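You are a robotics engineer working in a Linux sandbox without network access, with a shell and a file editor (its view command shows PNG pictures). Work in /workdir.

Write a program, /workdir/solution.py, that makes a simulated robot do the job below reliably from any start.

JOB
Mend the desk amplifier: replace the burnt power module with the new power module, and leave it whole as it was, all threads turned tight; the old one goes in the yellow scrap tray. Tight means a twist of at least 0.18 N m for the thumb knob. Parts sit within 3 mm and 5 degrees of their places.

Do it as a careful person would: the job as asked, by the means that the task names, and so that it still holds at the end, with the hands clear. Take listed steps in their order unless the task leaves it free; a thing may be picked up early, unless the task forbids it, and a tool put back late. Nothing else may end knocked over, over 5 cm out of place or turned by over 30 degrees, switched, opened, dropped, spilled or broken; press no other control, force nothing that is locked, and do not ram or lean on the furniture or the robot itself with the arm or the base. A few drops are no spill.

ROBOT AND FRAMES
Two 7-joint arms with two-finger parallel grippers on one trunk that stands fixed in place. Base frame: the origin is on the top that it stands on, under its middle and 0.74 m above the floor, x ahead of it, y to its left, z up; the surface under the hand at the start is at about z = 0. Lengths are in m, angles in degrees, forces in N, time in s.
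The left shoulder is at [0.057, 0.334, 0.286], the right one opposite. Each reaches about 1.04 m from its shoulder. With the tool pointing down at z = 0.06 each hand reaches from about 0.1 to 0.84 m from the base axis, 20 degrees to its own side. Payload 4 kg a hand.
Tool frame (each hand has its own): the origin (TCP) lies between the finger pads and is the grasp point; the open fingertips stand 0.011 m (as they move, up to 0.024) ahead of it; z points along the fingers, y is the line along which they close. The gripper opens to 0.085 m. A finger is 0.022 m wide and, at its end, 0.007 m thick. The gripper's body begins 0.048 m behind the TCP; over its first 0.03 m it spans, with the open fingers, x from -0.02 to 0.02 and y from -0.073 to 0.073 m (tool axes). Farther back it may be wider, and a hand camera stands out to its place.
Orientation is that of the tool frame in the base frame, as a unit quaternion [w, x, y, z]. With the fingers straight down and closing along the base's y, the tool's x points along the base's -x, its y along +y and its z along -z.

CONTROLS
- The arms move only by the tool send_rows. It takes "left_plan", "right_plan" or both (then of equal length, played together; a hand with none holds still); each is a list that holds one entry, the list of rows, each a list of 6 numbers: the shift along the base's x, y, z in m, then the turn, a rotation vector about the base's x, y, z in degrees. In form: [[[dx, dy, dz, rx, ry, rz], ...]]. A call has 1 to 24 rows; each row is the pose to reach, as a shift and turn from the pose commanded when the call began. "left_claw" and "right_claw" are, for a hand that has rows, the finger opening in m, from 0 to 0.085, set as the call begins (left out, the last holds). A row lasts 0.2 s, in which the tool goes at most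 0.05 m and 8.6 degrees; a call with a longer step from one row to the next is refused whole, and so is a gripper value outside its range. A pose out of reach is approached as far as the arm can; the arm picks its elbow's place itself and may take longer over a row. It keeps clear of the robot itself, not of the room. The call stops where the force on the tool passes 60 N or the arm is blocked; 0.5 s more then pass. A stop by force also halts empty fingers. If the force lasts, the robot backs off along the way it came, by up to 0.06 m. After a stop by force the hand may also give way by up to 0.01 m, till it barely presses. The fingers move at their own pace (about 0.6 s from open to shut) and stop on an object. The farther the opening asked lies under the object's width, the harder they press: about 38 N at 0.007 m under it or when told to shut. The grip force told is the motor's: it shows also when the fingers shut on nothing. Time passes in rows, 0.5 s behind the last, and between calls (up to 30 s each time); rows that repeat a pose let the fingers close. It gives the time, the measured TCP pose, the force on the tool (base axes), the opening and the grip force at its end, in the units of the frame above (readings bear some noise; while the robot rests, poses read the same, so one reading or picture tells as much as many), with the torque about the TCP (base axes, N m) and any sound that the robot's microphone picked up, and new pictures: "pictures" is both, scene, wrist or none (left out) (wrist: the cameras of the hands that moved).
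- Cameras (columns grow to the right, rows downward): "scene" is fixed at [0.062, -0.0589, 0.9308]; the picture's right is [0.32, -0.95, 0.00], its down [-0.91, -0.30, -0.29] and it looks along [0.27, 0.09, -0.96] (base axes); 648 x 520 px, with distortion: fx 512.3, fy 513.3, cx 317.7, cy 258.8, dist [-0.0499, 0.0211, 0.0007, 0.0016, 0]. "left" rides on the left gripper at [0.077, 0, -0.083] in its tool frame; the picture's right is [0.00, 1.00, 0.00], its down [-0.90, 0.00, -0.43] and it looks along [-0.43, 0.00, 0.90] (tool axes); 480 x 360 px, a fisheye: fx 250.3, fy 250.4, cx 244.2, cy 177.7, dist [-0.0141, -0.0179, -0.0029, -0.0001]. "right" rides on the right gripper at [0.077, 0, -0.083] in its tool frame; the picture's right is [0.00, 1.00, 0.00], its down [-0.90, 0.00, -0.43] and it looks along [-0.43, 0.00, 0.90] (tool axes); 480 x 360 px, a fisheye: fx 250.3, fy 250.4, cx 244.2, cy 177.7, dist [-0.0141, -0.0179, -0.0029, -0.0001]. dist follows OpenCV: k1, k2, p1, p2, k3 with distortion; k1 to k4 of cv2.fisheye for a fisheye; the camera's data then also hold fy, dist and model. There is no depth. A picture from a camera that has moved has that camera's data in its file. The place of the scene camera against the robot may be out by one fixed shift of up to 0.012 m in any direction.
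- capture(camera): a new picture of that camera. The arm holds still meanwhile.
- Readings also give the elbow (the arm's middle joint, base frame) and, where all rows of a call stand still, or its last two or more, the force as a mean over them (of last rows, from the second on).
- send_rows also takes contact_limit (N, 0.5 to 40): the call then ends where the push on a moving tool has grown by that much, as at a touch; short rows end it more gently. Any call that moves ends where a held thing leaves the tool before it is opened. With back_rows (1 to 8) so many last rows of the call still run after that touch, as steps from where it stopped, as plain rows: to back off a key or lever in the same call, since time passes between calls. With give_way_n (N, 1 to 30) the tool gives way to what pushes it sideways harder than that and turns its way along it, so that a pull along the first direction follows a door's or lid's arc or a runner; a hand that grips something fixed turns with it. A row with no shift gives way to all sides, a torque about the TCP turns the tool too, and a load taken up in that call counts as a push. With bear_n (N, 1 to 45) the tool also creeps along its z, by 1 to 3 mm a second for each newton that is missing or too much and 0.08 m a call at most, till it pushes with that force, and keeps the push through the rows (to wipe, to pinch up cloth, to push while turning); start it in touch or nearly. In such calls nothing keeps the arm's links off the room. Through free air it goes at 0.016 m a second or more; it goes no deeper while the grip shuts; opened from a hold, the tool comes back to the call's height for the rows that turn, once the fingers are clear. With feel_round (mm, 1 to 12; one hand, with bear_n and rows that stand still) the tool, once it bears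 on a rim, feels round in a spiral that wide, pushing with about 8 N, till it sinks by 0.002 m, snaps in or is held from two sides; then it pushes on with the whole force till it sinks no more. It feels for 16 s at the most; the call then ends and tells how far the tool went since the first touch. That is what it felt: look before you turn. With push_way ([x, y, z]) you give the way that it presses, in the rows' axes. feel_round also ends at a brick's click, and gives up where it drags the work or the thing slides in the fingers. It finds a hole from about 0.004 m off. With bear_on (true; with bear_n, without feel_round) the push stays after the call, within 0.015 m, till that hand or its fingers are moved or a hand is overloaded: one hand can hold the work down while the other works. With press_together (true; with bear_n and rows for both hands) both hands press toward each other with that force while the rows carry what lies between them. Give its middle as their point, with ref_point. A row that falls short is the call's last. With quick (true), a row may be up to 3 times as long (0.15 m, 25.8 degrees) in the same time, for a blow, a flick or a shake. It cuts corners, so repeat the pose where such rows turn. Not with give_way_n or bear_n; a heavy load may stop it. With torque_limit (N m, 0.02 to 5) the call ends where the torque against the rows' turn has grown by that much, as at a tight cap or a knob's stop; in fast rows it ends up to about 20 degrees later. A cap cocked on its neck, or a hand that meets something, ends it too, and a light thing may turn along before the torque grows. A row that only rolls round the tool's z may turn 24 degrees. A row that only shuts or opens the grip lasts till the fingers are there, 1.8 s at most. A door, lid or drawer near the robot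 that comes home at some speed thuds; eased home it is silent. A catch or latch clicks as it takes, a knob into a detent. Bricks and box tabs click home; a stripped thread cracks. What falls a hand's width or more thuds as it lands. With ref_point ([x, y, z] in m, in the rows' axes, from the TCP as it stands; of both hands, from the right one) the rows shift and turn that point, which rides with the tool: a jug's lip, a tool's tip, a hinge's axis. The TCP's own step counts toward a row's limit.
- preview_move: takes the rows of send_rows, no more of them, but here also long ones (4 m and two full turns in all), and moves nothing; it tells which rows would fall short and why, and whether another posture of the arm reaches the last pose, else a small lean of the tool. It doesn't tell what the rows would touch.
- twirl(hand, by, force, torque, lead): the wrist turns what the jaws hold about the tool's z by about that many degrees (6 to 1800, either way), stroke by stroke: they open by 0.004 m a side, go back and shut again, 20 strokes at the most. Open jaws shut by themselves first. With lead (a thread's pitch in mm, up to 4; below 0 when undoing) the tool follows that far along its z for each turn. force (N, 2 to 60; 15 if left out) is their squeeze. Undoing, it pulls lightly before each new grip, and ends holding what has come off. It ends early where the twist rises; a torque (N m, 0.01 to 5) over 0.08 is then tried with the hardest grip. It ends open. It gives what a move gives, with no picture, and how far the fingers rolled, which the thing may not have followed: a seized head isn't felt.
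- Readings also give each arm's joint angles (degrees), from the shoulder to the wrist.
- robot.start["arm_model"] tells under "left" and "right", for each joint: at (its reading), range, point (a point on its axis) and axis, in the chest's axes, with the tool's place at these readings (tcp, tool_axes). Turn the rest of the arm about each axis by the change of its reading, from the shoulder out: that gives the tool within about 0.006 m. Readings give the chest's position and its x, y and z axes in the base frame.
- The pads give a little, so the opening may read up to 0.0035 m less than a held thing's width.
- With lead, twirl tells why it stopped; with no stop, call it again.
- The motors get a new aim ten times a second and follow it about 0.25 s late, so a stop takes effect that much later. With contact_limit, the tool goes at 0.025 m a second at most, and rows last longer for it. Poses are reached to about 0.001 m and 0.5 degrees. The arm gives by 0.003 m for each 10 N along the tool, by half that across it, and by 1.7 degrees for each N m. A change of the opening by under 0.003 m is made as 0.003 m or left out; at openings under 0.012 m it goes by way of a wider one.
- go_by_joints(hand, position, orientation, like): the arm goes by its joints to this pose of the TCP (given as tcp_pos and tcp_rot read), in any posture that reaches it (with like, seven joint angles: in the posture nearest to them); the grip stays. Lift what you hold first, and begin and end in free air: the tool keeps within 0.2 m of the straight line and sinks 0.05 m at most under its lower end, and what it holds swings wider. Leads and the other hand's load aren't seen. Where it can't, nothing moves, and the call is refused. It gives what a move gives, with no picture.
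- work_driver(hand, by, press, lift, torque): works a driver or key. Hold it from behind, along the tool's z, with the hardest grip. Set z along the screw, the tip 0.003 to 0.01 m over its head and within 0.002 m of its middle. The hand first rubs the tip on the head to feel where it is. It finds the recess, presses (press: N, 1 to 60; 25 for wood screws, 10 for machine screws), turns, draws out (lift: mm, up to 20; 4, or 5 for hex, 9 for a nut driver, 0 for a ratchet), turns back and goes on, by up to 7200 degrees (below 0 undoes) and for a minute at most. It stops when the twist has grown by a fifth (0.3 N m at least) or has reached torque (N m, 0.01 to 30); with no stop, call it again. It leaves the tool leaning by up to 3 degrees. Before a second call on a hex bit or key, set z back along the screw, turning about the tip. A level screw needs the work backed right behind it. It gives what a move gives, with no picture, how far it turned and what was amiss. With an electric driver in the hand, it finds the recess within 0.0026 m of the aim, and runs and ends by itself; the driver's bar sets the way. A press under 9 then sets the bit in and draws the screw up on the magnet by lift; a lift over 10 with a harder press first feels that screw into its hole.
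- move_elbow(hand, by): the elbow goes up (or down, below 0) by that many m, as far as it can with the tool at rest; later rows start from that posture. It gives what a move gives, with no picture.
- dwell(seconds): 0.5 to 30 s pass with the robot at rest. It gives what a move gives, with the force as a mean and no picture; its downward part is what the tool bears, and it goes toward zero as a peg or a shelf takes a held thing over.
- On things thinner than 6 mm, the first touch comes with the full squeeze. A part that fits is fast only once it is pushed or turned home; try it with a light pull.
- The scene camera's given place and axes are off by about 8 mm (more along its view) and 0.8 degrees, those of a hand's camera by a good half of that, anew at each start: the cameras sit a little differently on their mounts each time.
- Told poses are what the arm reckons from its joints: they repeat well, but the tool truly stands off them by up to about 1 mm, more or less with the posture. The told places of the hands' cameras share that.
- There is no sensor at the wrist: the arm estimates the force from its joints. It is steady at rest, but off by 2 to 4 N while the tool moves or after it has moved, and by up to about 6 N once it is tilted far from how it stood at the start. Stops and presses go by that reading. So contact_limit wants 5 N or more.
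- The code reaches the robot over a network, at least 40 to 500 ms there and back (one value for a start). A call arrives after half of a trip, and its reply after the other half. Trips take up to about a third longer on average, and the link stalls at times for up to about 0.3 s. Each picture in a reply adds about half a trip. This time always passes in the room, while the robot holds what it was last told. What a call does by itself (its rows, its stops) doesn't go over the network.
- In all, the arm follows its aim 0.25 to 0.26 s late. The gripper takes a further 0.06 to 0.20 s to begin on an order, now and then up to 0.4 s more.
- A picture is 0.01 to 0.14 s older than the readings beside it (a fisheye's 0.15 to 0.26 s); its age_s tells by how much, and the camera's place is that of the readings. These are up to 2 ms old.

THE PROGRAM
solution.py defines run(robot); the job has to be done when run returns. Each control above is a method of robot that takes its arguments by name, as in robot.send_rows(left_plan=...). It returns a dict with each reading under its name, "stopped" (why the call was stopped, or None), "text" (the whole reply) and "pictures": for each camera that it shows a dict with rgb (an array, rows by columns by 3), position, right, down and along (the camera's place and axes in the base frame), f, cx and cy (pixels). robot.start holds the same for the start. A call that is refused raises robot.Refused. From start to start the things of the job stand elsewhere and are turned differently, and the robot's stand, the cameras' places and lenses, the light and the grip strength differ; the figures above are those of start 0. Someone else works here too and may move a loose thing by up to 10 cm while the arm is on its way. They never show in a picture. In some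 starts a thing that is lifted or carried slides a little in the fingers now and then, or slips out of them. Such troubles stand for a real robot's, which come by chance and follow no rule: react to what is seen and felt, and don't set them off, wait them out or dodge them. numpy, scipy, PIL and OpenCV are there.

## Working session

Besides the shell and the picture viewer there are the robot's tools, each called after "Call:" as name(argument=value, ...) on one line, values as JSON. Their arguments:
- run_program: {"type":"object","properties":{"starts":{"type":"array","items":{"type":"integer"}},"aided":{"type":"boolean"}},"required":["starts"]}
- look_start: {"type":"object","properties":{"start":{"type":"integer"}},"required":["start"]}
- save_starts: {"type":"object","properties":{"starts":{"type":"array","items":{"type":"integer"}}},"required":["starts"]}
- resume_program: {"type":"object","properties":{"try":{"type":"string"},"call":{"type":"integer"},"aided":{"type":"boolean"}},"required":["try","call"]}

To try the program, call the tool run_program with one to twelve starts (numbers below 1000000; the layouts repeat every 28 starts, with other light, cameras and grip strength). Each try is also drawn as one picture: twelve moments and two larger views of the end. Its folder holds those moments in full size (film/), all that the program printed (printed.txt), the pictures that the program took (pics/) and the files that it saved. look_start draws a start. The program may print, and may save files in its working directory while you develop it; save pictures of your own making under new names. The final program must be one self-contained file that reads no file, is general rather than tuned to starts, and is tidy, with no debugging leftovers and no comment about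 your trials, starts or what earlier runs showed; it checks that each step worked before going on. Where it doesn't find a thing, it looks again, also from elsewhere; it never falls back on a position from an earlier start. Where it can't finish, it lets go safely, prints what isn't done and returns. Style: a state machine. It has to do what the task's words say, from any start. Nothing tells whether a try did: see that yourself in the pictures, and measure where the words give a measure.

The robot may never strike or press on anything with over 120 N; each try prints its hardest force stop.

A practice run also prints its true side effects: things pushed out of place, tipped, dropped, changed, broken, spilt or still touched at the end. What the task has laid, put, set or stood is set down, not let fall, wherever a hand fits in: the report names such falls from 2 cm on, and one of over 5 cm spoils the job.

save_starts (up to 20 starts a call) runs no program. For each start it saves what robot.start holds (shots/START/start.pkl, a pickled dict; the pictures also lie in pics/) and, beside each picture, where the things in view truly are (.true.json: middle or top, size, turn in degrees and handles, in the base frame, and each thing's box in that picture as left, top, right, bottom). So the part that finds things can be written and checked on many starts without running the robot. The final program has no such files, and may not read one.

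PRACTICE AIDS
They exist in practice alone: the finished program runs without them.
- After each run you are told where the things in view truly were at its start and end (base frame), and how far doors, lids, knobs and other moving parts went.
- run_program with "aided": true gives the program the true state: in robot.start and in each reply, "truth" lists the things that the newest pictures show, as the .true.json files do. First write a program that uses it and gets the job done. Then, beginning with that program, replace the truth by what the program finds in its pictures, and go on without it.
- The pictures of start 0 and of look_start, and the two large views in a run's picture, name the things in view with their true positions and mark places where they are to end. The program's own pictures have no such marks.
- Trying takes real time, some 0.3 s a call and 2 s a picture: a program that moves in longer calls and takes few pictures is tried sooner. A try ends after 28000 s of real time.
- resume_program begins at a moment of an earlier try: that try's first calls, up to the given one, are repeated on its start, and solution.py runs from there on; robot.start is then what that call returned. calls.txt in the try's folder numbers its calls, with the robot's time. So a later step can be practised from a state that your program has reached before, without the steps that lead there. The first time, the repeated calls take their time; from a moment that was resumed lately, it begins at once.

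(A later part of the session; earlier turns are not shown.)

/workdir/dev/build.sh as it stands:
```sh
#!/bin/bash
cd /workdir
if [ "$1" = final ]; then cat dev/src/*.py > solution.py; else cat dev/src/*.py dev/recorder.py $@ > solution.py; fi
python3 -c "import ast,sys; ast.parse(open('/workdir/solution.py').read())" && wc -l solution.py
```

View /workdir/tmp/m1.png

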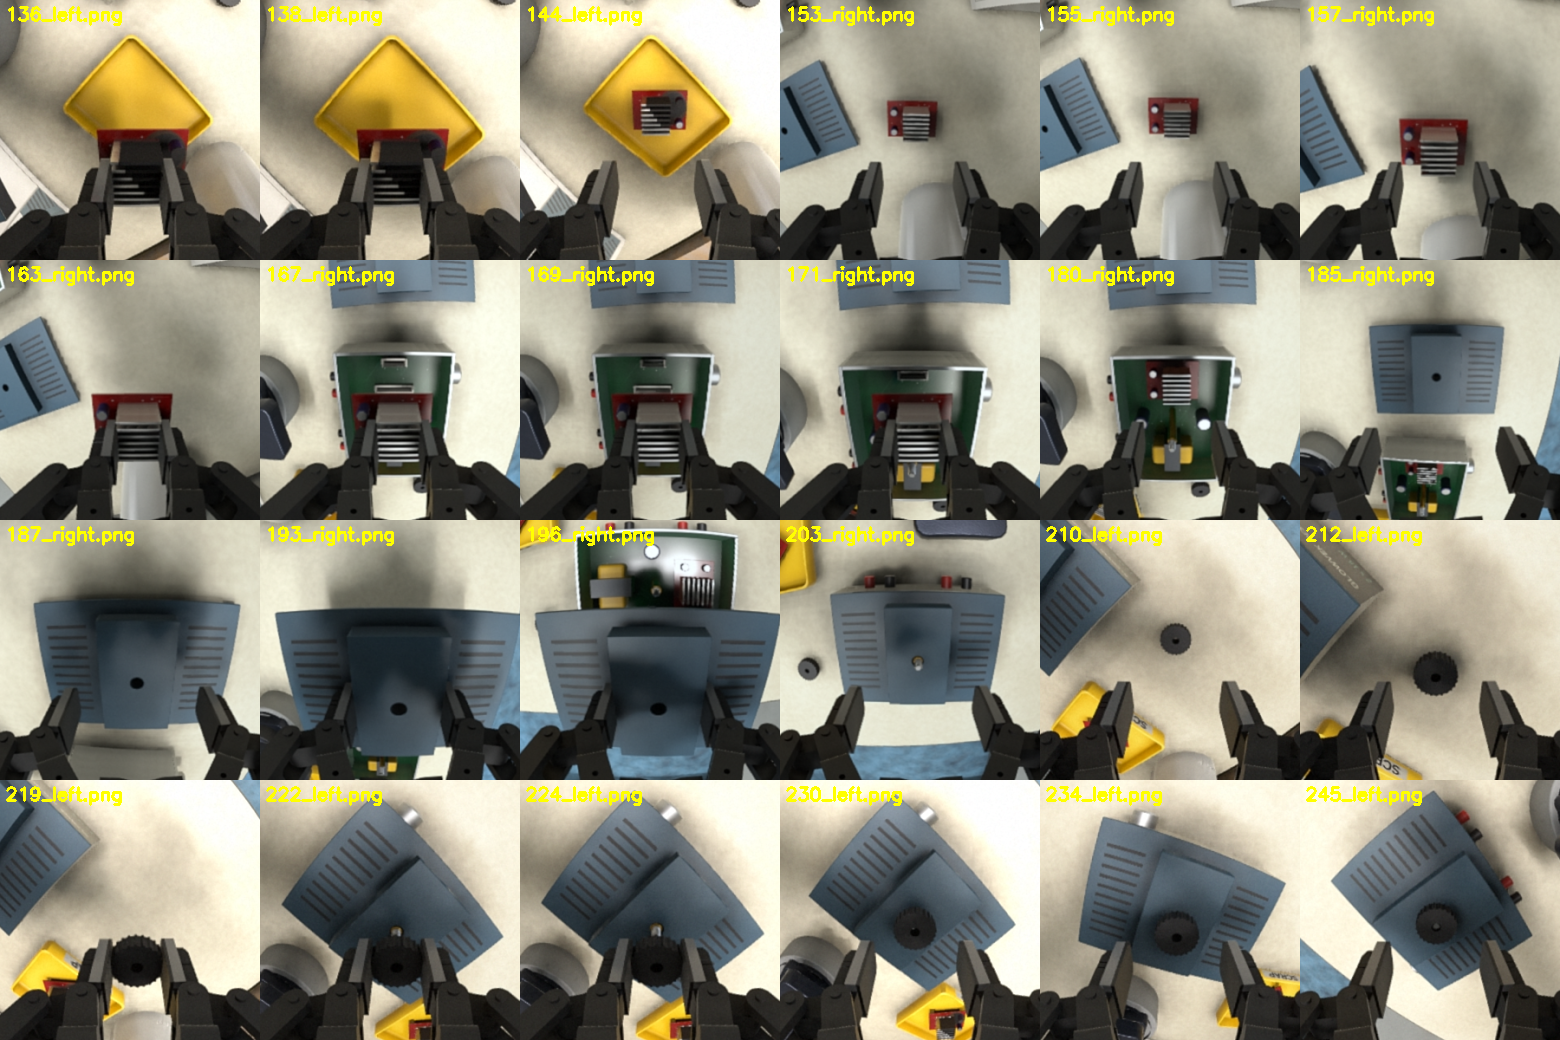

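Call:
run_program(starts=[83,84,85,86,87,88,89,90,91,92,93,94])

```text
start 83: the program ran to its end; ended at 815 s after 196 calls; force stops 0; side effects: none; picture: runs/045_start83/film.png
truly, at the start (base frame, m): amplifier case middle [0.233, -0.016, 0.04], turned -122.0 degrees; amplifier lid middle [0.234, -0.016, 0.055], turned -122.0 degrees; new power module middle [0.23, -0.202, 0.018], turned 170.0 degrees; thumb knob middle [0.234, -0.016, 0.075], turned -122.0 degrees; scrap tray top [0.25, 0.195, 0.004], turned -90.0 degrees; lid middle [0.42, 0.47, 0.23], turned -70.0 degrees; leaflet middle [0.494, 0.017, 0.133], turned -81.0 degrees; water bottle middle [0.42, 0.47, 0.127], turned -70.0 degrees; yellow scrap tray middle [0.25, 0.195, 0.012], turned -90.0 degrees; mug middle [0.28, 0.48, 0.068], turned -120.0 degrees
truly, at the end (base frame, m): amplifier case middle [0.234, -0.016, 0.04], turned -122.0 degrees; amplifier lid middle [0.235, -0.016, 0.055], turned -122.0 degrees; thumb knob middle [0.234, -0.016, 0.075], turned 166.0 degrees; burnt power module middle [0.25, 0.195, 0.022], turned 179.0 degrees; scrap tray top [0.25, 0.195, 0.004], turned -90.0 degrees
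truly, parts that move: kitchen scale tare button slides from 0 (shut) to 2 (open) mm: -0 at the start, -0 to -0 on the way, -0 at the end
The amplifier is mended.

start 84: the program ran to its end; ended at 965 s after 249 calls; force stops 0; side effects: none; picture: runs/045_start84/film.png
truly, at the start (base frame, m): amplifier case middle [0.247, 0.004, 0.04], turned -78.0 degrees; amplifier lid middle [0.247, 0.004, 0.055], turned -78.0 degrees; new power module middle [0.21, -0.174, 0.018], turned -38.0 degrees; thumb knob middle [0.247, 0.004, 0.075], turned -78.0 degrees; scrap tray top [0.25, 0.195, 0.004], turned -90.0 degrees; lid middle [0.42, 0.47, 0.23], turned -70.0 degrees; water bottle middle [0.42, 0.47, 0.127], turned -70.0 degrees; leaflet middle [0.534, 0.03, 0.133], turned -70.0 degrees; yellow scrap tray middle [0.25, 0.195, 0.012], turned -90.0 degrees; mug middle [0.28, 0.48, 0.068], turned -120.0 degrees; parts bin middle [0.62, 0.5, 0.083], turned -90.0 degrees
truly, at the end (base frame, m): amplifier case middle [0.246, 0.003, 0.04], turned -80.0 degrees; amplifier lid middle [0.246, 0.003, 0.055], turned -80.0 degrees; thumb knob middle [0.246, 0.003, 0.075], turned -116.0 degrees; burnt power module middle [0.249, 0.196, 0.022], turned -45.0 degrees; scrap tray top [0.25, 0.196, 0.004], turned -90.0 degrees
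While trying to plug the new module in: the new module is no longer where it was.
While trying to plug the new module in: the new module did not snap home.
The amplifier is mended.

start 85: the program ran to its end; ended at 857 s after 224 calls; force stops 0; side effects: none; picture: runs/045_start85/film.png
truly, at the start (base frame, m): amplifier case middle [0.222, -0.041, 0.04], turned -159.0 degrees; amplifier lid middle [0.222, -0.042, 0.055], turned -159.0 degrees; new power module middle [0.235, -0.315, 0.018], turned -95.0 degrees; thumb knob middle [0.222, -0.042, 0.075], turned -159.0 degrees; scrap tray top [0.25, 0.195, 0.004], turned -90.0 degrees; leaflet middle [0.463, -0.091, 0.133], turned -86.0 degrees; yellow scrap tray middle [0.25, 0.195, 0.012], turned -90.0 degrees; lid middle [0.42, 0.47, 0.23], turned -70.0 degrees
truly, at the end (base frame, m): amplifier case middle [0.221, -0.041, 0.04], turned -159.0 degrees; amplifier lid middle [0.221, -0.042, 0.055], turned -159.0 degrees; new power module middle [0.184, -0.055, 0.025], turned -159.0 degrees; thumb knob middle [0.221, -0.041, 0.075], turned -178.0 degrees; burnt power module middle [0.25, 0.196, 0.022], turned 180.0 degrees; scrap tray top [0.25, 0.195, 0.004], turned -90.0 degrees
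truly, parts that move: kitchen scale tare button slides from 0 (shut) to 2 (open) mm: -0 at the start, -0 to -0 on the way, -0 at the end
While trying to plug the new module in: the new module stands elsewhere now.
While trying to plug the new module in: the new module stands elsewhere now.
While trying to plug the new module in: the new module stands elsewhere now.
While trying to plug the new module in: the new module was shifted to where it can be gripped.
The amplifier is mended.

start 86: the program ran to its end; ended at 781 s after 208 calls; force stops 0; side effects: none; picture: runs/045_start86/film.png
truly, at the start (base frame, m): amplifier case middle [0.207, -0.037, 0.04], turned -9.0 degrees; amplifier lid middle [0.207, -0.036, 0.055], turned -9.0 degrees; new power module middle [0.066, -0.22, 0.018], turned 94.0 degrees; thumb knob middle [0.207, -0.036, 0.075], turned -9.0 degrees; scrap tray top [0.25, 0.195, 0.004], turned -90.0 degrees; leaflet middle [0.463, -0.019, 0.133], turned -98.0 degrees; yellow scrap tray middle [0.25, 0.195, 0.012], turned -90.0 degrees; lid middle [0.42, 0.47, 0.23], turned -70.0 degrees
truly, at the end (base frame, m): amplifier case middle [0.207, -0.036, 0.04], turned -9.0 degrees; amplifier lid middle [0.208, -0.036, 0.055], turned -9.0 degrees; thumb knob middle [0.207, -0.036, 0.075], turned -27.0 degrees; burnt power module middle [0.249, 0.196, 0.022], turned 0.0 degrees; scrap tray top [0.25, 0.195, 0.004], turned -90.0 degrees
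truly, parts that move: kitchen scale tare button slides from 0 (shut) to 2 (open) mm: -0 at the start, -0 to -0 on the way, -0 at the end
While trying to plug the new module in: the new module was shifted to where it can be gripped.
The amplifier is mended.

start 87: the program ran to its end; ended at 767 s after 206 calls; force stops 0; side effects: none; picture: runs/045_start87/film.png
truly, at the start (base frame, m): amplifier case middle [0.198, -0.006, 0.04], turned -67.0 degrees; amplifier lid middle [0.199, -0.006, 0.055], turned -67.0 degrees; new power module middle [0.039, -0.147, 0.018], turned -159.0 degrees; thumb knob middle [0.199, -0.006, 0.075], turned -67.0 degrees; scrap tray top [0.2, 0.195, 0.004], turned -90.0 degrees; lid middle [0.37, 0.47, 0.23], turned -70.0 degrees; leaflet middle [0.466, -0.036, 0.133], turned -75.0 degrees; water bottle middle [0.37, 0.47, 0.127], turned -70.0 degrees; parts bin middle [0.57, 0.5, 0.083], turned -90.0 degrees; yellow scrap tray middle [0.2, 0.195, 0.012], turned -90.0 degrees; yellow mini breadboard middle [0.635, 0.53, 0.028], turned -78.0 degrees; mug middle [0.23, 0.48, 0.068], turned -120.0 degrees
truly, at the end (base frame, m): amplifier case middle [0.198, -0.006, 0.04], turned -67.0 degrees; amplifier lid middle [0.198, -0.006, 0.055], turned -67.0 degrees; thumb knob middle [0.198, -0.006, 0.075], turned -49.0 degrees; burnt power module middle [0.2, 0.196, 0.022], turned -90.0 degrees; scrap tray top [0.2, 0.196, 0.004], turned -90.0 degrees
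truly, parts that move: kitchen scale tare button slides from 0 (shut) to 2 (open) mm: -0 at the start, -0 to -0 on the way, -0 at the end
The amplifier is mended.

start 88: the program ran to its end; ended at 815 s after 221 calls; force stops 0; side effects: none; picture: runs/045_start88/film.png
truly, at the start (base frame, m): amplifier case middle [0.22, -0.094, 0.04], turned -57.0 degrees; amplifier lid middle [0.221, -0.093, 0.055], turned -57.0 degrees; new power module middle [0.076, -0.2, 0.018], turned 151.0 degrees; thumb knob middle [0.221, -0.093, 0.075], turned -57.0 degrees; scrap tray top [0.25, 0.195, 0.004], turned -90.0 degrees; leaflet middle [0.439, -0.07, 0.133], turned -89.0 degrees
truly, at the end (base frame, m): amplifier case middle [0.221, -0.094, 0.04], turned -57.0 degrees; amplifier lid middle [0.222, -0.093, 0.055], turned -57.0 degrees; thumb knob middle [0.221, -0.093, 0.075], turned -103.0 degrees; burnt power module middle [0.25, 0.196, 0.022], turned -45.0 degrees; scrap tray top [0.25, 0.195, 0.004], turned -90.0 degrees
The amplifier is mended.

start 89: the program ran to its end; ended at 738 s after 194 calls; force stops 0; side effects: none; picture: runs/045_start89/film.png
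truly, at the start (base frame, m): amplifier case middle [0.19, 0.019, 0.04], turned -104.0 degrees; amplifier lid middle [0.19, 0.019, 0.055], turned -104.0 degrees; new power module middle [0.219, -0.153, 0.018], turned -98.0 degrees; thumb knob middle [0.19, 0.019, 0.075], turned -104.0 degrees; scrap tray top [0.25, 0.195, 0.004], turned -90.0 degrees; lid middle [0.42, 0.47, 0.23], turned -70.0 degrees; water bottle middle [0.42, 0.47, 0.127], turned -70.0 degrees; leaflet middle [0.468, -0.036, 0.133], turned -75.0 degrees; parts bin middle [0.62, 0.5, 0.083], turned -90.0 degrees; yellow scrap tray middle [0.25, 0.195, 0.012], turned -90.0 degrees; mug middle [0.28, 0.48, 0.068], turned -120.0 degrees; yellow mini breadboard middle [0.685, 0.53, 0.028], turned -78.0 degrees
truly, at the end (base frame, m): amplifier case middle [0.189, 0.019, 0.04], turned -104.0 degrees; amplifier lid middle [0.189, 0.019, 0.055], turned -104.0 degrees; thumb knob middle [0.19, 0.018, 0.075], turned -73.0 degrees; burnt power module middle [0.25, 0.196, 0.022], turned -90.0 degrees; scrap tray top [0.25, 0.195, 0.004], turned -90.0 degrees
truly, parts that move: kitchen scale tare button slides from 0 (shut) to 2 (open) mm: -0 at the start, -0 to -0 on the way, -0 at the end
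The amplifier is mended.

start 90: the program ran to its end; ended at 745 s after 211 calls; force stops 0; side effects: none; picture: runs/045_start90/film.png
truly, at the start (base frame, m): amplifier case middle [0.215, 0.023, 0.04], turned -91.0 degrees; amplifier lid middle [0.215, 0.023, 0.055], turned -91.0 degrees; new power module middle [0.121, -0.137, 0.018], turned -89.0 degrees; thumb knob middle [0.215, 0.023, 0.075], turned -91.0 degrees; scrap tray top [0.25, 0.195, 0.004], turned -90.0 degrees; lid middle [0.42, 0.47, 0.23], turned -70.0 degrees; leaflet middle [0.466, 0.087, 0.133], turned -84.0 degrees; water bottle middle [0.42, 0.47, 0.127], turned -70.0 degrees; yellow scrap tray middle [0.25, 0.195, 0.012], turned -90.0 degrees; mug middle [0.28, 0.48, 0.068], turned -120.0 degrees; parts bin middle [0.62, 0.5, 0.083], turned -90.0 degrees
truly, at the end (base frame, m): amplifier case middle [0.215, 0.023, 0.04], turned -91.0 degrees; amplifier lid middle [0.216, 0.023, 0.055], turned -91.0 degrees; thumb knob middle [0.216, 0.023, 0.075], turned 49.0 degrees; burnt power module middle [0.25, 0.195, 0.022], turned -45.0 degrees; scrap tray top [0.25, 0.195, 0.004], turned -90.0 degrees
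truly, parts that move: kitchen scale tare button slides from 0 (shut) to 2 (open) mm: -0 at the start, -0 to -0 on the way, -0 at the end
While trying to put the lid back on: the lid stands elsewhere now.
The amplifier is mended.

start 91: the program ran to its end; ended at 799 s after 201 calls; force stops 0; side effects: none; picture: runs/045_start91/film.png
truly, at the start (base frame, m): amplifier case middle [0.193, 0.08, 0.04], turned 80.0 degrees; amplifier lid middle [0.192, 0.08, 0.055], turned 80.0 degrees; new power module middle [0.221, 0.289, 0.018], turned 118.0 degrees; thumb knob middle [0.192, 0.08, 0.075], turned 80.0 degrees; scrap tray top [0.05, -0.195, 0.004], turned 90.0 degrees
truly, at the end (base frame, m): amplifier case middle [0.193, 0.08, 0.04], turned 81.0 degrees; amplifier lid middle [0.192, 0.08, 0.055], turned 81.0 degrees; thumb knob middle [0.192, 0.08, 0.075], turned 64.0 degrees; burnt power module middle [0.05, -0.195, 0.022], turned 45.0 degrees; scrap tray top [0.05, -0.195, 0.004], turned 90.0 degrees
While trying to take the lid off: the lid slipped out of the fingers.
The amplifier is mended.

start 92: the program ran to its end; ended at 1104 s after 276 calls; force stops 0; side effects: none; picture: runs/045_start92/film.png
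truly, at the start (base frame, m): amplifier case middle [0.203, 0.017, 0.04], turned -117.0 degrees; amplifier lid middle [0.203, 0.017, 0.055], turned -117.0 degrees; new power module middle [0.247, -0.168, 0.018], turned 34.0 degrees; thumb knob middle [0.203, 0.017, 0.075], turned -117.0 degrees; scrap tray top [0.25, 0.195, 0.004], turned -90.0 degrees; lid middle [0.42, 0.47, 0.23], turned -70.0 degrees; leaflet middle [0.494, 0.071, 0.133], turned -111.0 degrees; water bottle middle [0.42, 0.47, 0.127], turned -70.0 degrees; parts bin middle [0.62, 0.5, 0.083], turned -90.0 degrees; mug middle [0.28, 0.48, 0.068], turned -120.0 degrees; yellow scrap tray middle [0.25, 0.195, 0.012], turned -90.0 degrees; yellow mini breadboard middle [0.685, 0.53, 0.028], turned -78.0 degrees
truly, at the end (base frame, m): amplifier case middle [0.203, 0.017, 0.04], turned -117.0 degrees; amplifier lid middle [0.203, 0.017, 0.055], turned -117.0 degrees; thumb knob middle [0.203, 0.017, 0.075], turned 169.0 degrees; burnt power module middle [0.251, 0.195, 0.022], turned 0.0 degrees; scrap tray top [0.25, 0.195, 0.004], turned -90.0 degrees
truly, parts that move: kitchen scale tare button slides from 0 (shut) to 2 (open) mm: -0 at the start, -0 to -0 on the way, -0 at the end
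While trying to put the burnt module into the scrap tray: the burnt module slipped out of the fingers.
While trying to put the burnt module into the scrap tray: the burnt module was shifted to where it can be gripped.
While trying to put the lid back on: the lid slipped out of the fingers.
The amplifier is mended.

start 93: the program ran to its end; ended at 780 s after 221 calls; force stops 0; side effects: none; picture: runs/045_start93/film.png
truly, at the start (base frame, m): amplifier case middle [0.258, 0.008, 0.04], turned -117.0 degrees; amplifier lid middle [0.259, 0.008, 0.055], turned -117.0 degrees; new power module middle [0.093, -0.063, 0.018], turned -165.0 degrees; thumb knob middle [0.259, 0.008, 0.075], turned -117.0 degrees; scrap tray top [0.25, 0.195, 0.004], turned -90.0 degrees; leaflet middle [0.502, 0.102, 0.133], turned -82.0 degrees; lid middle [0.42, 0.47, 0.23], turned -70.0 degrees; water bottle middle [0.42, 0.47, 0.127], turned -70.0 degrees; yellow scrap tray middle [0.25, 0.195, 0.012], turned -90.0 degrees; parts bin middle [0.62, 0.5, 0.083], turned -90.0 degrees; mug middle [0.28, 0.48, 0.068], turned -120.0 degrees
truly, at the end (base frame, m): amplifier case middle [0.258, 0.007, 0.04], turned -117.0 degrees; amplifier lid middle [0.258, 0.007, 0.055], turned -117.0 degrees; thumb knob middle [0.258, 0.007, 0.075], turned 149.0 degrees; burnt power module middle [0.25, 0.196, 0.022], turned -90.0 degrees; scrap tray top [0.25, 0.195, 0.004], turned -90.0 degrees
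truly, parts that move: kitchen scale tare button slides from 0 (shut) to 2 (open) mm: -0 at the start, -0 to -0 on the way, -0 at the end
While trying to plug the new module in: the new module was shifted to where it can be gripped.
The amplifier is mended.

start 94: the program ran to its end; ended at 723 s after 194 calls; force stops 0; side effects: none; picture: runs/045_start94/film.png
truly, at the start (base frame, m): amplifier case middle [0.206, 0.01, 0.04], turned -126.0 degrees; amplifier lid middle [0.207, 0.01, 0.055], turned -126.0 degrees; new power module middle [0.182, -0.135, 0.018], turned 80.0 degrees; thumb knob middle [0.207, 0.01, 0.075], turned -126.0 degrees; scrap tray top [0.25, 0.195, 0.004], turned -90.0 degrees; lid middle [0.42, 0.47, 0.23], turned -70.0 degrees; leaflet middle [0.472, 0.041, 0.133], turned -82.0 degrees; water bottle middle [0.42, 0.47, 0.127], turned -70.0 degrees; yellow scrap tray middle [0.25, 0.195, 0.012], turned -90.0 degrees; parts bin middle [0.62, 0.5, 0.083], turned -90.0 degrees; mug middle [0.28, 0.48, 0.068], turned -120.0 degrees
truly, at the end (base frame, m): amplifier case middle [0.205, 0.01, 0.04], turned -127.0 degrees; amplifier lid middle [0.206, 0.01, 0.055], turned -127.0 degrees; new power module middle [0.182, -0.022, 0.025], turned -127.0 degrees; thumb knob middle [0.206, 0.01, 0.075], turned 140.0 degrees; burnt power module middle [0.249, 0.195, 0.022], turned 180.0 degrees; scrap tray top [0.25, 0.195, 0.004], turned -90.0 degrees
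truly, parts that move: kitchen scale tare button slides from 0 (shut) to 2 (open) mm: -0 at the start, -0 to -0 on the way, -0 at the end
The amplifier is mended.
```

```bash
cd /workdir; python3 - <<'EOF'
import glob,cv2,numpy as np
fs=sorted(glob.glob('runs/045_start84/pics/*.png'))[-48:-12]
ims=[]
for f in fs:
    im=cv2.resize(cv2.imread(f)[20:320,90:390],(260,260),interpolation=cv2.INTER_AREA); cv2.putText(im,f.split('/')[-1],(5,20),0,0.6,(0,255,255),2); ims.append(im)
cv2.imwrite('tmp/m1.png',np.vstack([np.hstack(ims[i:i+6]) for i in range(0,36,6)]))
EOF
sed -n 108,205p runs/045_start84/calls.txt | tr '\n' ';'
```

```text
108 451.1 s go_by_joints;109 453.8 s go_by_joints;110 456.6 s go_by_joints;111 457.7 s send_rows;112 458.0 s capture;113 460.2 s send_rows;114 460.5 s capture;115 462.9 s send_rows;116 470.4 s go_by_joints;117 470.8 s capture;118 476.5 s go_by_joints;119 476.9 s capture;120 482.6 s go_by_joints;121 483.1 s capture;122 488.8 s go_by_joints;123 489.1 s capture;124 520.8 s go_by_joints;125 521.2 s capture;126 525.4 s go_by_joints;127 528.0 s go_by_joints;128 528.4 s capture;129 534.1 s go_by_joints;130 534.5 s capture;131 540.1 s go_by_joints;132 540.4 s capture;133 557.7 s go_by_joints;134 569.8 s go_by_joints;135 570.9 s send_rows;136 571.3 s capture;137 573.3 s send_rows;138 573.7 s capture;139 575.0 s send_rows;140 577.6 s send_rows;141 579.1 s send_rows;142 582.2 s send_rows;143 584.6 s send_rows;144 585.0 s capture;145 594.7 s go_by_joints;146 601.2 s go_by_joints;147 602.3 s send_rows;148 602.6 s capture;149 604.4 s send_rows;150 604.7 s capture;151 606.0 s send_rows;152 607.5 s send_rows;153 611.4 s send_rows;154 615.8 s send_rows;155 621.6 s send_rows;156 624.3 s send_rows;157 626.9 s go_by_joints;158 627.9 s send_rows;159 632.2 s send_rows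;160 636.8 s send_rows;161 638.1 s send_rows;162 640.9 s send_rows;163 641.3 s capture;164 643.2 s go_by_joints;165 644.3 s send_rows;166 644.6 s capture;167 646.7 s send_rows;168 647.1 s capture;169 648.4 s send_rows;170 651.1 s send_rows;171 652.6 s send_rows;172 655.7 s send_rows;173 658.1 s send_rows;174 658.4 s capture;175 660.6 s go_by_joints;176 661.8 s send_rows;177 662.1 s capture;178 663.8 s send_rows;179 664.1 s capture;180 665.4 s send_rows;181 666.8 s send_rows;182 670.1 s send_rows;183 670.4 s capture;184 672.5 s send_rows;185 673.6 s send_rows;186 673.9 s capture;187 675.2 s send_rows;188 676.6 s send_rows;189 681.1 s send_rows;190 685.1 s send_rows;191 686.3 s send_rows;192 689.0 s send_rows;193 689.4 s capture;194 691.2 s send_rows;195 699.4 s go_by_joints;196 700.4 s send_rows;197 700.8 s capture;198 703.2 s send_rows;199 703.6 s capture;200 704.9 s send_rows;201 707.6 s send_rows;202 709.1 s send_rows;203 712.2 s send_rows;204 715.3 s send_rows;205 715.6 s capture;
```

View /workdir/tmp/m1.png

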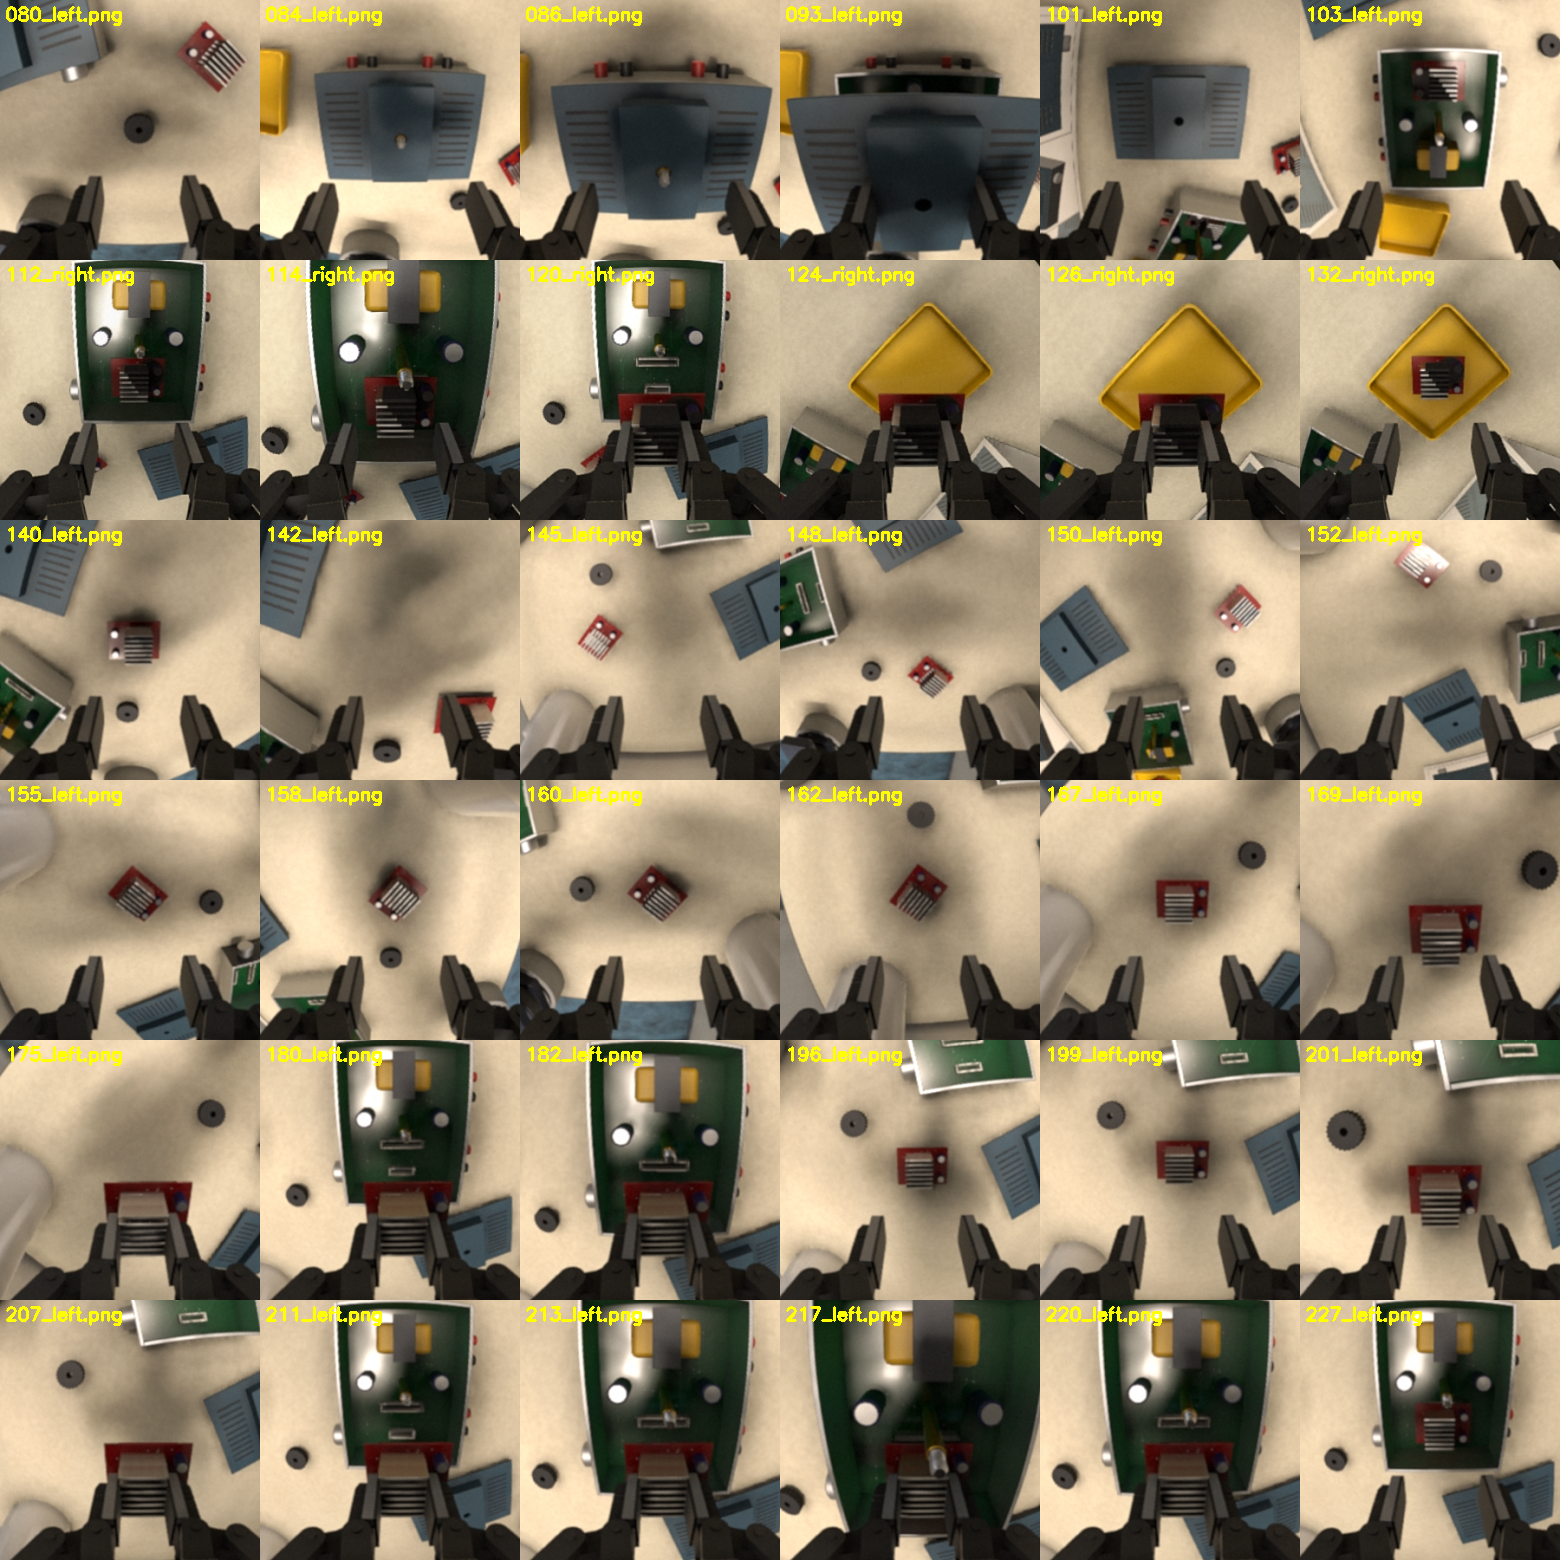

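```bash
cd /workdir; dev/build.sh
```

```text
2124 solution.py
```

Call:
run_program(starts=[84,85,95,96,97,98,99,100,101,102,103,104], aided=true)

```text
start 84: the program ran to its end; ended at 778 s after 190 calls; force stops 0; side effects: none; picture: runs/046_start84/film.png
truly, at the start (base frame, m): amplifier case middle [0.247, 0.004, 0.04], turned -78.0 degrees; amplifier lid middle [0.247, 0.004, 0.055], turned -78.0 degrees; new power module middle [0.21, -0.174, 0.018], turned -38.0 degrees; thumb knob middle [0.247, 0.004, 0.075], turned -78.0 degrees; scrap tray top [0.25, 0.195, 0.004], turned -90.0 degrees; lid middle [0.42, 0.47, 0.23], turned -70.0 degrees; water bottle middle [0.42, 0.47, 0.127], turned -70.0 degrees; leaflet middle [0.534, 0.03, 0.133], turned -70.0 degrees; yellow scrap tray middle [0.25, 0.195, 0.012], turned -90.0 degrees; mug middle [0.28, 0.48, 0.068], turned -120.0 degrees; parts bin middle [0.62, 0.5, 0.083], turned -90.0 degrees
truly, at the end (base frame, m): amplifier case middle [0.247, 0.003, 0.04], turned -79.0 degrees; amplifier lid middle [0.247, 0.004, 0.055], turned -79.0 degrees; thumb knob middle [0.247, 0.004, 0.075], turned -163.0 degrees; burnt power module middle [0.249, 0.196, 0.022], turned -45.0 degrees; scrap tray top [0.25, 0.195, 0.004], turned -90.0 degrees
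The amplifier is mended.

start 85: the program ran to its end; ended at 765 s after 190 calls; force stops 0; side effects: none; picture: runs/046_start85/film.png
truly, at the start (base frame, m): amplifier case middle [0.222, -0.041, 0.04], turned -159.0 degrees; amplifier lid middle [0.222, -0.042, 0.055], turned -159.0 degrees; new power module middle [0.235, -0.315, 0.018], turned -95.0 degrees; thumb knob middle [0.222, -0.042, 0.075], turned -159.0 degrees; scrap tray top [0.25, 0.195, 0.004], turned -90.0 degrees; leaflet middle [0.463, -0.091, 0.133], turned -86.0 degrees; yellow scrap tray middle [0.25, 0.195, 0.012], turned -90.0 degrees; lid middle [0.42, 0.47, 0.23], turned -70.0 degrees
truly, at the end (base frame, m): amplifier case middle [0.221, -0.041, 0.04], turned -159.0 degrees; amplifier lid middle [0.22, -0.042, 0.055], turned -159.0 degrees; new power module middle [0.184, -0.056, 0.025], turned -159.0 degrees; thumb knob middle [0.221, -0.042, 0.075], turned 173.0 degrees; burnt power module middle [0.251, 0.195, 0.022], turned -179.0 degrees; scrap tray top [0.25, 0.195, 0.004], turned -90.0 degrees
truly, parts that move: kitchen scale tare button slides from 0 (shut) to 2 (open) mm: -0 at the start, -0 to -0 on the way, -0 at the end
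The amplifier is mended.

start 95: the program ran to its end; ended at 1275 s after 349 calls; force stops 0; side effects: none; picture: runs/046_start95/film.png
truly, at the start (base frame, m): amplifier case middle [0.202, 0.028, 0.04], turned -96.0 degrees; amplifier lid middle [0.203, 0.028, 0.055], turned -96.0 degrees; new power module middle [0.23, -0.137, 0.018], turned 130.0 degrees; thumb knob middle [0.203, 0.028, 0.075], turned -96.0 degrees; scrap tray top [0.25, 0.195, 0.004], turned -90.0 degrees; lid middle [0.42, 0.47, 0.23], turned -70.0 degrees; leaflet middle [0.503, -0.052, 0.133], turned -87.0 degrees; water bottle middle [0.42, 0.47, 0.127], turned -70.0 degrees; yellow scrap tray middle [0.25, 0.195, 0.012], turned -90.0 degrees; mug middle [0.28, 0.48, 0.068], turned -120.0 degrees; parts bin middle [0.62, 0.5, 0.083], turned -90.0 degrees
truly, at the end (base frame, m): amplifier case middle [0.203, 0.028, 0.04], turned -96.0 degrees; amplifier lid middle [0.203, 0.027, 0.055], turned -96.0 degrees; thumb knob middle [0.204, 0.028, 0.075], turned 77.0 degrees; burnt power module middle [0.25, 0.196, 0.022], turned -90.0 degrees; scrap tray top [0.25, 0.196, 0.004], turned -90.0 degrees
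While trying to set the thumb knob on its stud: the thumb knob is not where it was put.
While trying to set the thumb knob on its stud: no hand can get at the thumb knob.
While trying to set the thumb knob on its stud: the thumb knob slipped out of the fingers.
While trying to set the thumb knob on its stud: the thumb knob was let go before it stood upright.
While trying to set the thumb knob on its stud: the thumb knob was shifted to where it can be gripped.
The amplifier is mended.

start 96: the program ran to its end; ended at 753 s after 202 calls; force stops 0; side effects: none; picture: runs/046_start96/film.png
truly, at the start (base frame, m): amplifier case middle [0.178, -0.03, 0.04], turned -131.0 degrees; amplifier lid middle [0.178, -0.031, 0.055], turned -131.0 degrees; new power module middle [0.099, -0.184, 0.018], turned -55.0 degrees; thumb knob middle [0.178, -0.031, 0.075], turned -131.0 degrees; scrap tray top [0.25, 0.195, 0.004], turned -90.0 degrees; leaflet middle [0.442, -0.134, 0.133], turned -103.0 degrees; yellow scrap tray middle [0.25, 0.195, 0.012], turned -90.0 degrees; lid middle [0.42, 0.47, 0.23], turned -70.0 degrees; water bottle middle [0.42, 0.47, 0.127], turned -70.0 degrees
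truly, at the end (base frame, m): amplifier case middle [0.177, -0.031, 0.04], turned -132.0 degrees; amplifier lid middle [0.178, -0.031, 0.055], turned -132.0 degrees; thumb knob middle [0.178, -0.031, 0.075], turned -128.0 degrees; burnt power module middle [0.251, 0.195, 0.022], turned 180.0 degrees; scrap tray top [0.25, 0.196, 0.004], turned -90.0 degrees
truly, parts that move: kitchen scale tare button slides from 0 (shut) to 2 (open) mm: -0 at the start, -0 to -0 on the way, -0 at the end
While trying to put the lid back on: the lid stands elsewhere now.
The amplifier is mended.

start 97: the program ran to its end; ended at 730 s after 190 calls; force stops 0; side effects: none; picture: runs/046_start97/film.png
truly, at the start (base frame, m): amplifier case middle [0.237, -0.029, 0.04], turned -123.0 degrees; amplifier lid middle [0.237, -0.029, 0.055], turned -123.0 degrees; new power module middle [0.178, -0.257, 0.018], turned -136.0 degrees; thumb knob middle [0.237, -0.029, 0.075], turned -123.0 degrees; scrap tray top [0.25, 0.195, 0.004], turned -90.0 degrees; leaflet middle [0.528, 0.028, 0.133], turned -79.0 degrees; yellow scrap tray middle [0.25, 0.195, 0.012], turned -90.0 degrees; lid middle [0.42, 0.47, 0.23], turned -70.0 degrees; water bottle middle [0.42, 0.47, 0.127], turned -70.0 degrees
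truly, at the end (base frame, m): amplifier case middle [0.237, -0.03, 0.04], turned -123.0 degrees; amplifier lid middle [0.237, -0.03, 0.055], turned -123.0 degrees; thumb knob middle [0.237, -0.03, 0.075], turned -116.0 degrees; burnt power module middle [0.25, 0.197, 0.022], turned -90.0 degrees; scrap tray top [0.25, 0.196, 0.004], turned -90.0 degrees
The amplifier is mended.

start 98: the program ran to its end; ended at 1020 s after 277 calls; force stops 0; side effects: none; picture: runs/046_start98/film.png
truly, at the start (base frame, m): amplifier case middle [0.181, 0.006, 0.04], turned -80.0 degrees; amplifier lid middle [0.181, 0.006, 0.055], turned -80.0 degrees; new power module middle [0.11, -0.228, 0.018], turned 68.0 degrees; thumb knob middle [0.181, 0.006, 0.075], turned -80.0 degrees; scrap tray top [0.25, 0.195, 0.004], turned -90.0 degrees; leaflet middle [0.444, -0.108, 0.133], turned -76.0 degrees; lid middle [0.42, 0.47, 0.23], turned -70.0 degrees; yellow scrap tray middle [0.25, 0.195, 0.012], turned -90.0 degrees; water bottle middle [0.42, 0.47, 0.127], turned -70.0 degrees; mug middle [0.28, 0.48, 0.068], turned -120.0 degrees; parts bin middle [0.62, 0.5, 0.083], turned -90.0 degrees
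truly, at the end (base frame, m): amplifier case middle [0.179, 0.005, 0.04], turned -81.0 degrees; amplifier lid middle [0.18, 0.005, 0.055], turned -81.0 degrees; thumb knob middle [0.18, 0.005, 0.075], turned -98.0 degrees; burnt power module middle [0.25, 0.196, 0.022], turned -45.0 degrees; scrap tray top [0.25, 0.195, 0.004], turned -90.0 degrees
truly, parts that move: kitchen scale tare button slides from 0 (shut) to 2 (open) mm: -0 at the start, -0 to -0 on the way, -0 at the end
While trying to plug the new module in: the new module was shifted to where it can be gripped.
While trying to put the lid back on: the lid slipped out of the fingers.
While trying to put the lid back on: the lid was shifted to where it can be gripped.
The amplifier is mended.

start 99: the program ran to its end; ended at 769 s after 189 calls; force stops 0; side effects: none; picture: runs/046_start99/film.png
truly, at the start (base frame, m): amplifier case middle [0.222, -0.077, 0.04], turned -95.0 degrees; amplifier lid middle [0.222, -0.077, 0.055], turned -95.0 degrees; new power module middle [0.116, 0.108, 0.018], turned -44.0 degrees; thumb knob middle [0.222, -0.077, 0.075], turned -95.0 degrees; scrap tray top [0.25, 0.195, 0.004], turned -90.0 degrees; leaflet middle [0.479, 0.11, 0.133], turned -80.0 degrees; lid middle [0.42, 0.47, 0.23], turned -70.0 degrees; yellow scrap tray middle [0.25, 0.195, 0.012], turned -90.0 degrees; water bottle middle [0.42, 0.47, 0.127], turned -70.0 degrees
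truly, at the end (base frame, m): amplifier case middle [0.223, -0.077, 0.04], turned -95.0 degrees; amplifier lid middle [0.223, -0.077, 0.055], turned -95.0 degrees; thumb knob middle [0.223, -0.077, 0.075], turned -60.0 degrees; burnt power module middle [0.249, 0.195, 0.022], turned -46.0 degrees; scrap tray top [0.25, 0.195, 0.004], turned -90.0 degrees
The amplifier is mended.

start 100: the program ran to its end; ended at 728 s after 193 calls; force stops 0; side effects: none; picture: runs/046_start100/film.png
truly, at the start (base frame, m): amplifier case middle [0.171, -0.026, 0.04], turned -46.0 degrees; amplifier lid middle [0.172, -0.026, 0.055], turned -46.0 degrees; new power module middle [0.255, -0.238, 0.018], turned 133.0 degrees; thumb knob middle [0.172, -0.026, 0.075], turned -46.0 degrees; scrap tray top [0.25, 0.195, 0.004], turned -90.0 degrees; leaflet middle [0.487, 0.007, 0.133], turned -89.0 degrees; yellow scrap tray middle [0.25, 0.195, 0.012], turned -90.0 degrees; lid middle [0.42, 0.47, 0.23], turned -70.0 degrees; water bottle middle [0.42, 0.47, 0.127], turned -70.0 degrees
truly, at the end (base frame, m): amplifier case middle [0.172, -0.027, 0.04], turned -46.0 degrees; amplifier lid middle [0.173, -0.026, 0.055], turned -46.0 degrees; new power module middle [0.2, -0.055, 0.025], turned -46.0 degrees; thumb knob middle [0.173, -0.026, 0.075], turned -12.0 degrees; burnt power module middle [0.25, 0.195, 0.022], turned -45.0 degrees; scrap tray top [0.25, 0.195, 0.004], turned -90.0 degrees
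The amplifier is mended.

start 101: the program ran to its end; ended at 724 s after 193 calls; force stops 0; side effects: none; picture: runs/046_start101/film.png
truly, at the start (base frame, m): amplifier case middle [0.22, -0.009, 0.04], turned -60.0 degrees; amplifier lid middle [0.221, -0.009, 0.055], turned -60.0 degrees; new power module middle [0.168, -0.254, 0.018], turned -102.0 degrees; thumb knob middle [0.221, -0.009, 0.075], turned -60.0 degrees; scrap tray top [0.25, 0.195, 0.004], turned -90.0 degrees; leaflet middle [0.467, 0.006, 0.133], turned -100.0 degrees; lid middle [0.42, 0.47, 0.23], turned -70.0 degrees; water bottle middle [0.42, 0.47, 0.127], turned -70.0 degrees; yellow scrap tray middle [0.25, 0.195, 0.012], turned -90.0 degrees; parts bin middle [0.62, 0.5, 0.083], turned -90.0 degrees; mug middle [0.28, 0.48, 0.068], turned -120.0 degrees
truly, at the end (base frame, m): amplifier case middle [0.221, -0.01, 0.04], turned -60.0 degrees; amplifier lid middle [0.221, -0.01, 0.055], turned -60.0 degrees; thumb knob middle [0.221, -0.01, 0.075], turned -78.0 degrees; burnt power module middle [0.249, 0.196, 0.022], turned -45.0 degrees; scrap tray top [0.25, 0.195, 0.004], turned -90.0 degrees
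The amplifier is mended.

start 102: the program ran to its end; ended at 872 s after 215 calls; force stops 0; side effects: none; picture: runs/046_start102/film.png
truly, at the start (base frame, m): amplifier case middle [0.216, 0.021, 0.04], turned -98.0 degrees; amplifier lid middle [0.216, 0.021, 0.055], turned -98.0 degrees; new power module middle [0.068, -0.145, 0.018], turned 84.0 degrees; thumb knob middle [0.216, 0.021, 0.075], turned -98.0 degrees; scrap tray top [0.25, 0.195, 0.004], turned -90.0 degrees; lid middle [0.42, 0.47, 0.23], turned -70.0 degrees; water bottle middle [0.42, 0.47, 0.127], turned -70.0 degrees; leaflet middle [0.53, 0.06, 0.133], turned -105.0 degrees; mug middle [0.28, 0.48, 0.068], turned -120.0 degrees; parts bin middle [0.62, 0.5, 0.083], turned -90.0 degrees; yellow scrap tray middle [0.25, 0.195, 0.012], turned -90.0 degrees; kitchen scale tare button middle [0.274, 0.625, 0.039], slid to -0.0 (shut 0.0, open 0.002); empty white reel middle [0.185, 0.555, 0.032], turned -70.0 degrees
truly, at the end (base frame, m): amplifier case middle [0.216, 0.02, 0.04], turned -99.0 degrees; amplifier lid middle [0.216, 0.02, 0.055], turned -99.0 degrees; thumb knob middle [0.216, 0.02, 0.075], turned -106.0 degrees; burnt power module middle [0.25, 0.197, 0.022], turned -90.0 degrees; scrap tray top [0.25, 0.196, 0.004], turned -90.0 degrees
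truly, parts that move: kitchen scale tare button slides from 0 (shut) to 2 (open) mm: -0 at the start, -0 to -0 on the way, -0 at the end
While trying to set the thumb knob on its stud: the thumb knob is no longer where it was.
The amplifier is mended.

start 103: the program ran to its end; ended at 711 s after 186 calls; force stops 0; side effects: none; picture: runs/046_start103/film.png
truly, at the start (base frame, m): amplifier case middle [0.196, -0.045, 0.04], turned -51.0 degrees; amplifier lid middle [0.196, -0.045, 0.055], turned -51.0 degrees; new power module middle [0.18, -0.282, 0.018], turned 55.0 degrees; thumb knob middle [0.196, -0.045, 0.075], turned -51.0 degrees; scrap tray top [0.25, 0.195, 0.004], turned -90.0 degrees; leaflet middle [0.439, -0.127, 0.133], turned -99.0 degrees; yellow scrap tray middle [0.25, 0.195, 0.012], turned -90.0 degrees; water bottle middle [0.42, 0.47, 0.127], turned -70.0 degrees
truly, at the end (base frame, m): amplifier case middle [0.196, -0.046, 0.04], turned -51.0 degrees; amplifier lid middle [0.196, -0.046, 0.055], turned -51.0 degrees; new power module middle [0.221, -0.077, 0.025], turned -51.0 degrees; thumb knob middle [0.196, -0.046, 0.075], turned -51.0 degrees; burnt power module middle [0.249, 0.196, 0.022], turned 0.0 degrees; scrap tray top [0.25, 0.195, 0.004], turned -90.0 degrees
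truly, parts that move: kitchen scale tare button slides from 0 (shut) to 2 (open) mm: -0 at the start, -0 to -0 on the way, -0 at the end
The amplifier is mended.

start 104: the program ran to its end; ended at 778 s after 198 calls; force stops 0; side effects: none; picture: runs/046_start104/film.png
truly, at the start (base frame, m): amplifier case middle [0.168, -0.03, 0.04], turned 86.0 degrees; amplifier lid middle [0.167, -0.03, 0.055], turned 86.0 degrees; new power module middle [0.041, 0.19, 0.018], turned -111.0 degrees; thumb knob middle [0.167, -0.03, 0.075], turned 86.0 degrees
truly, at the end (base frame, m): amplifier case middle [0.168, -0.03, 0.04], turned 86.0 degrees; amplifier lid middle [0.167, -0.03, 0.055], turned 86.0 degrees; thumb knob middle [0.167, -0.03, 0.075], turned 120.0 degrees; burnt power module middle [0.05, -0.195, 0.022], turned -135.0 degrees; scrap tray top [0.05, -0.195, 0.004], turned 90.0 degrees
The amplifier is mended.
```

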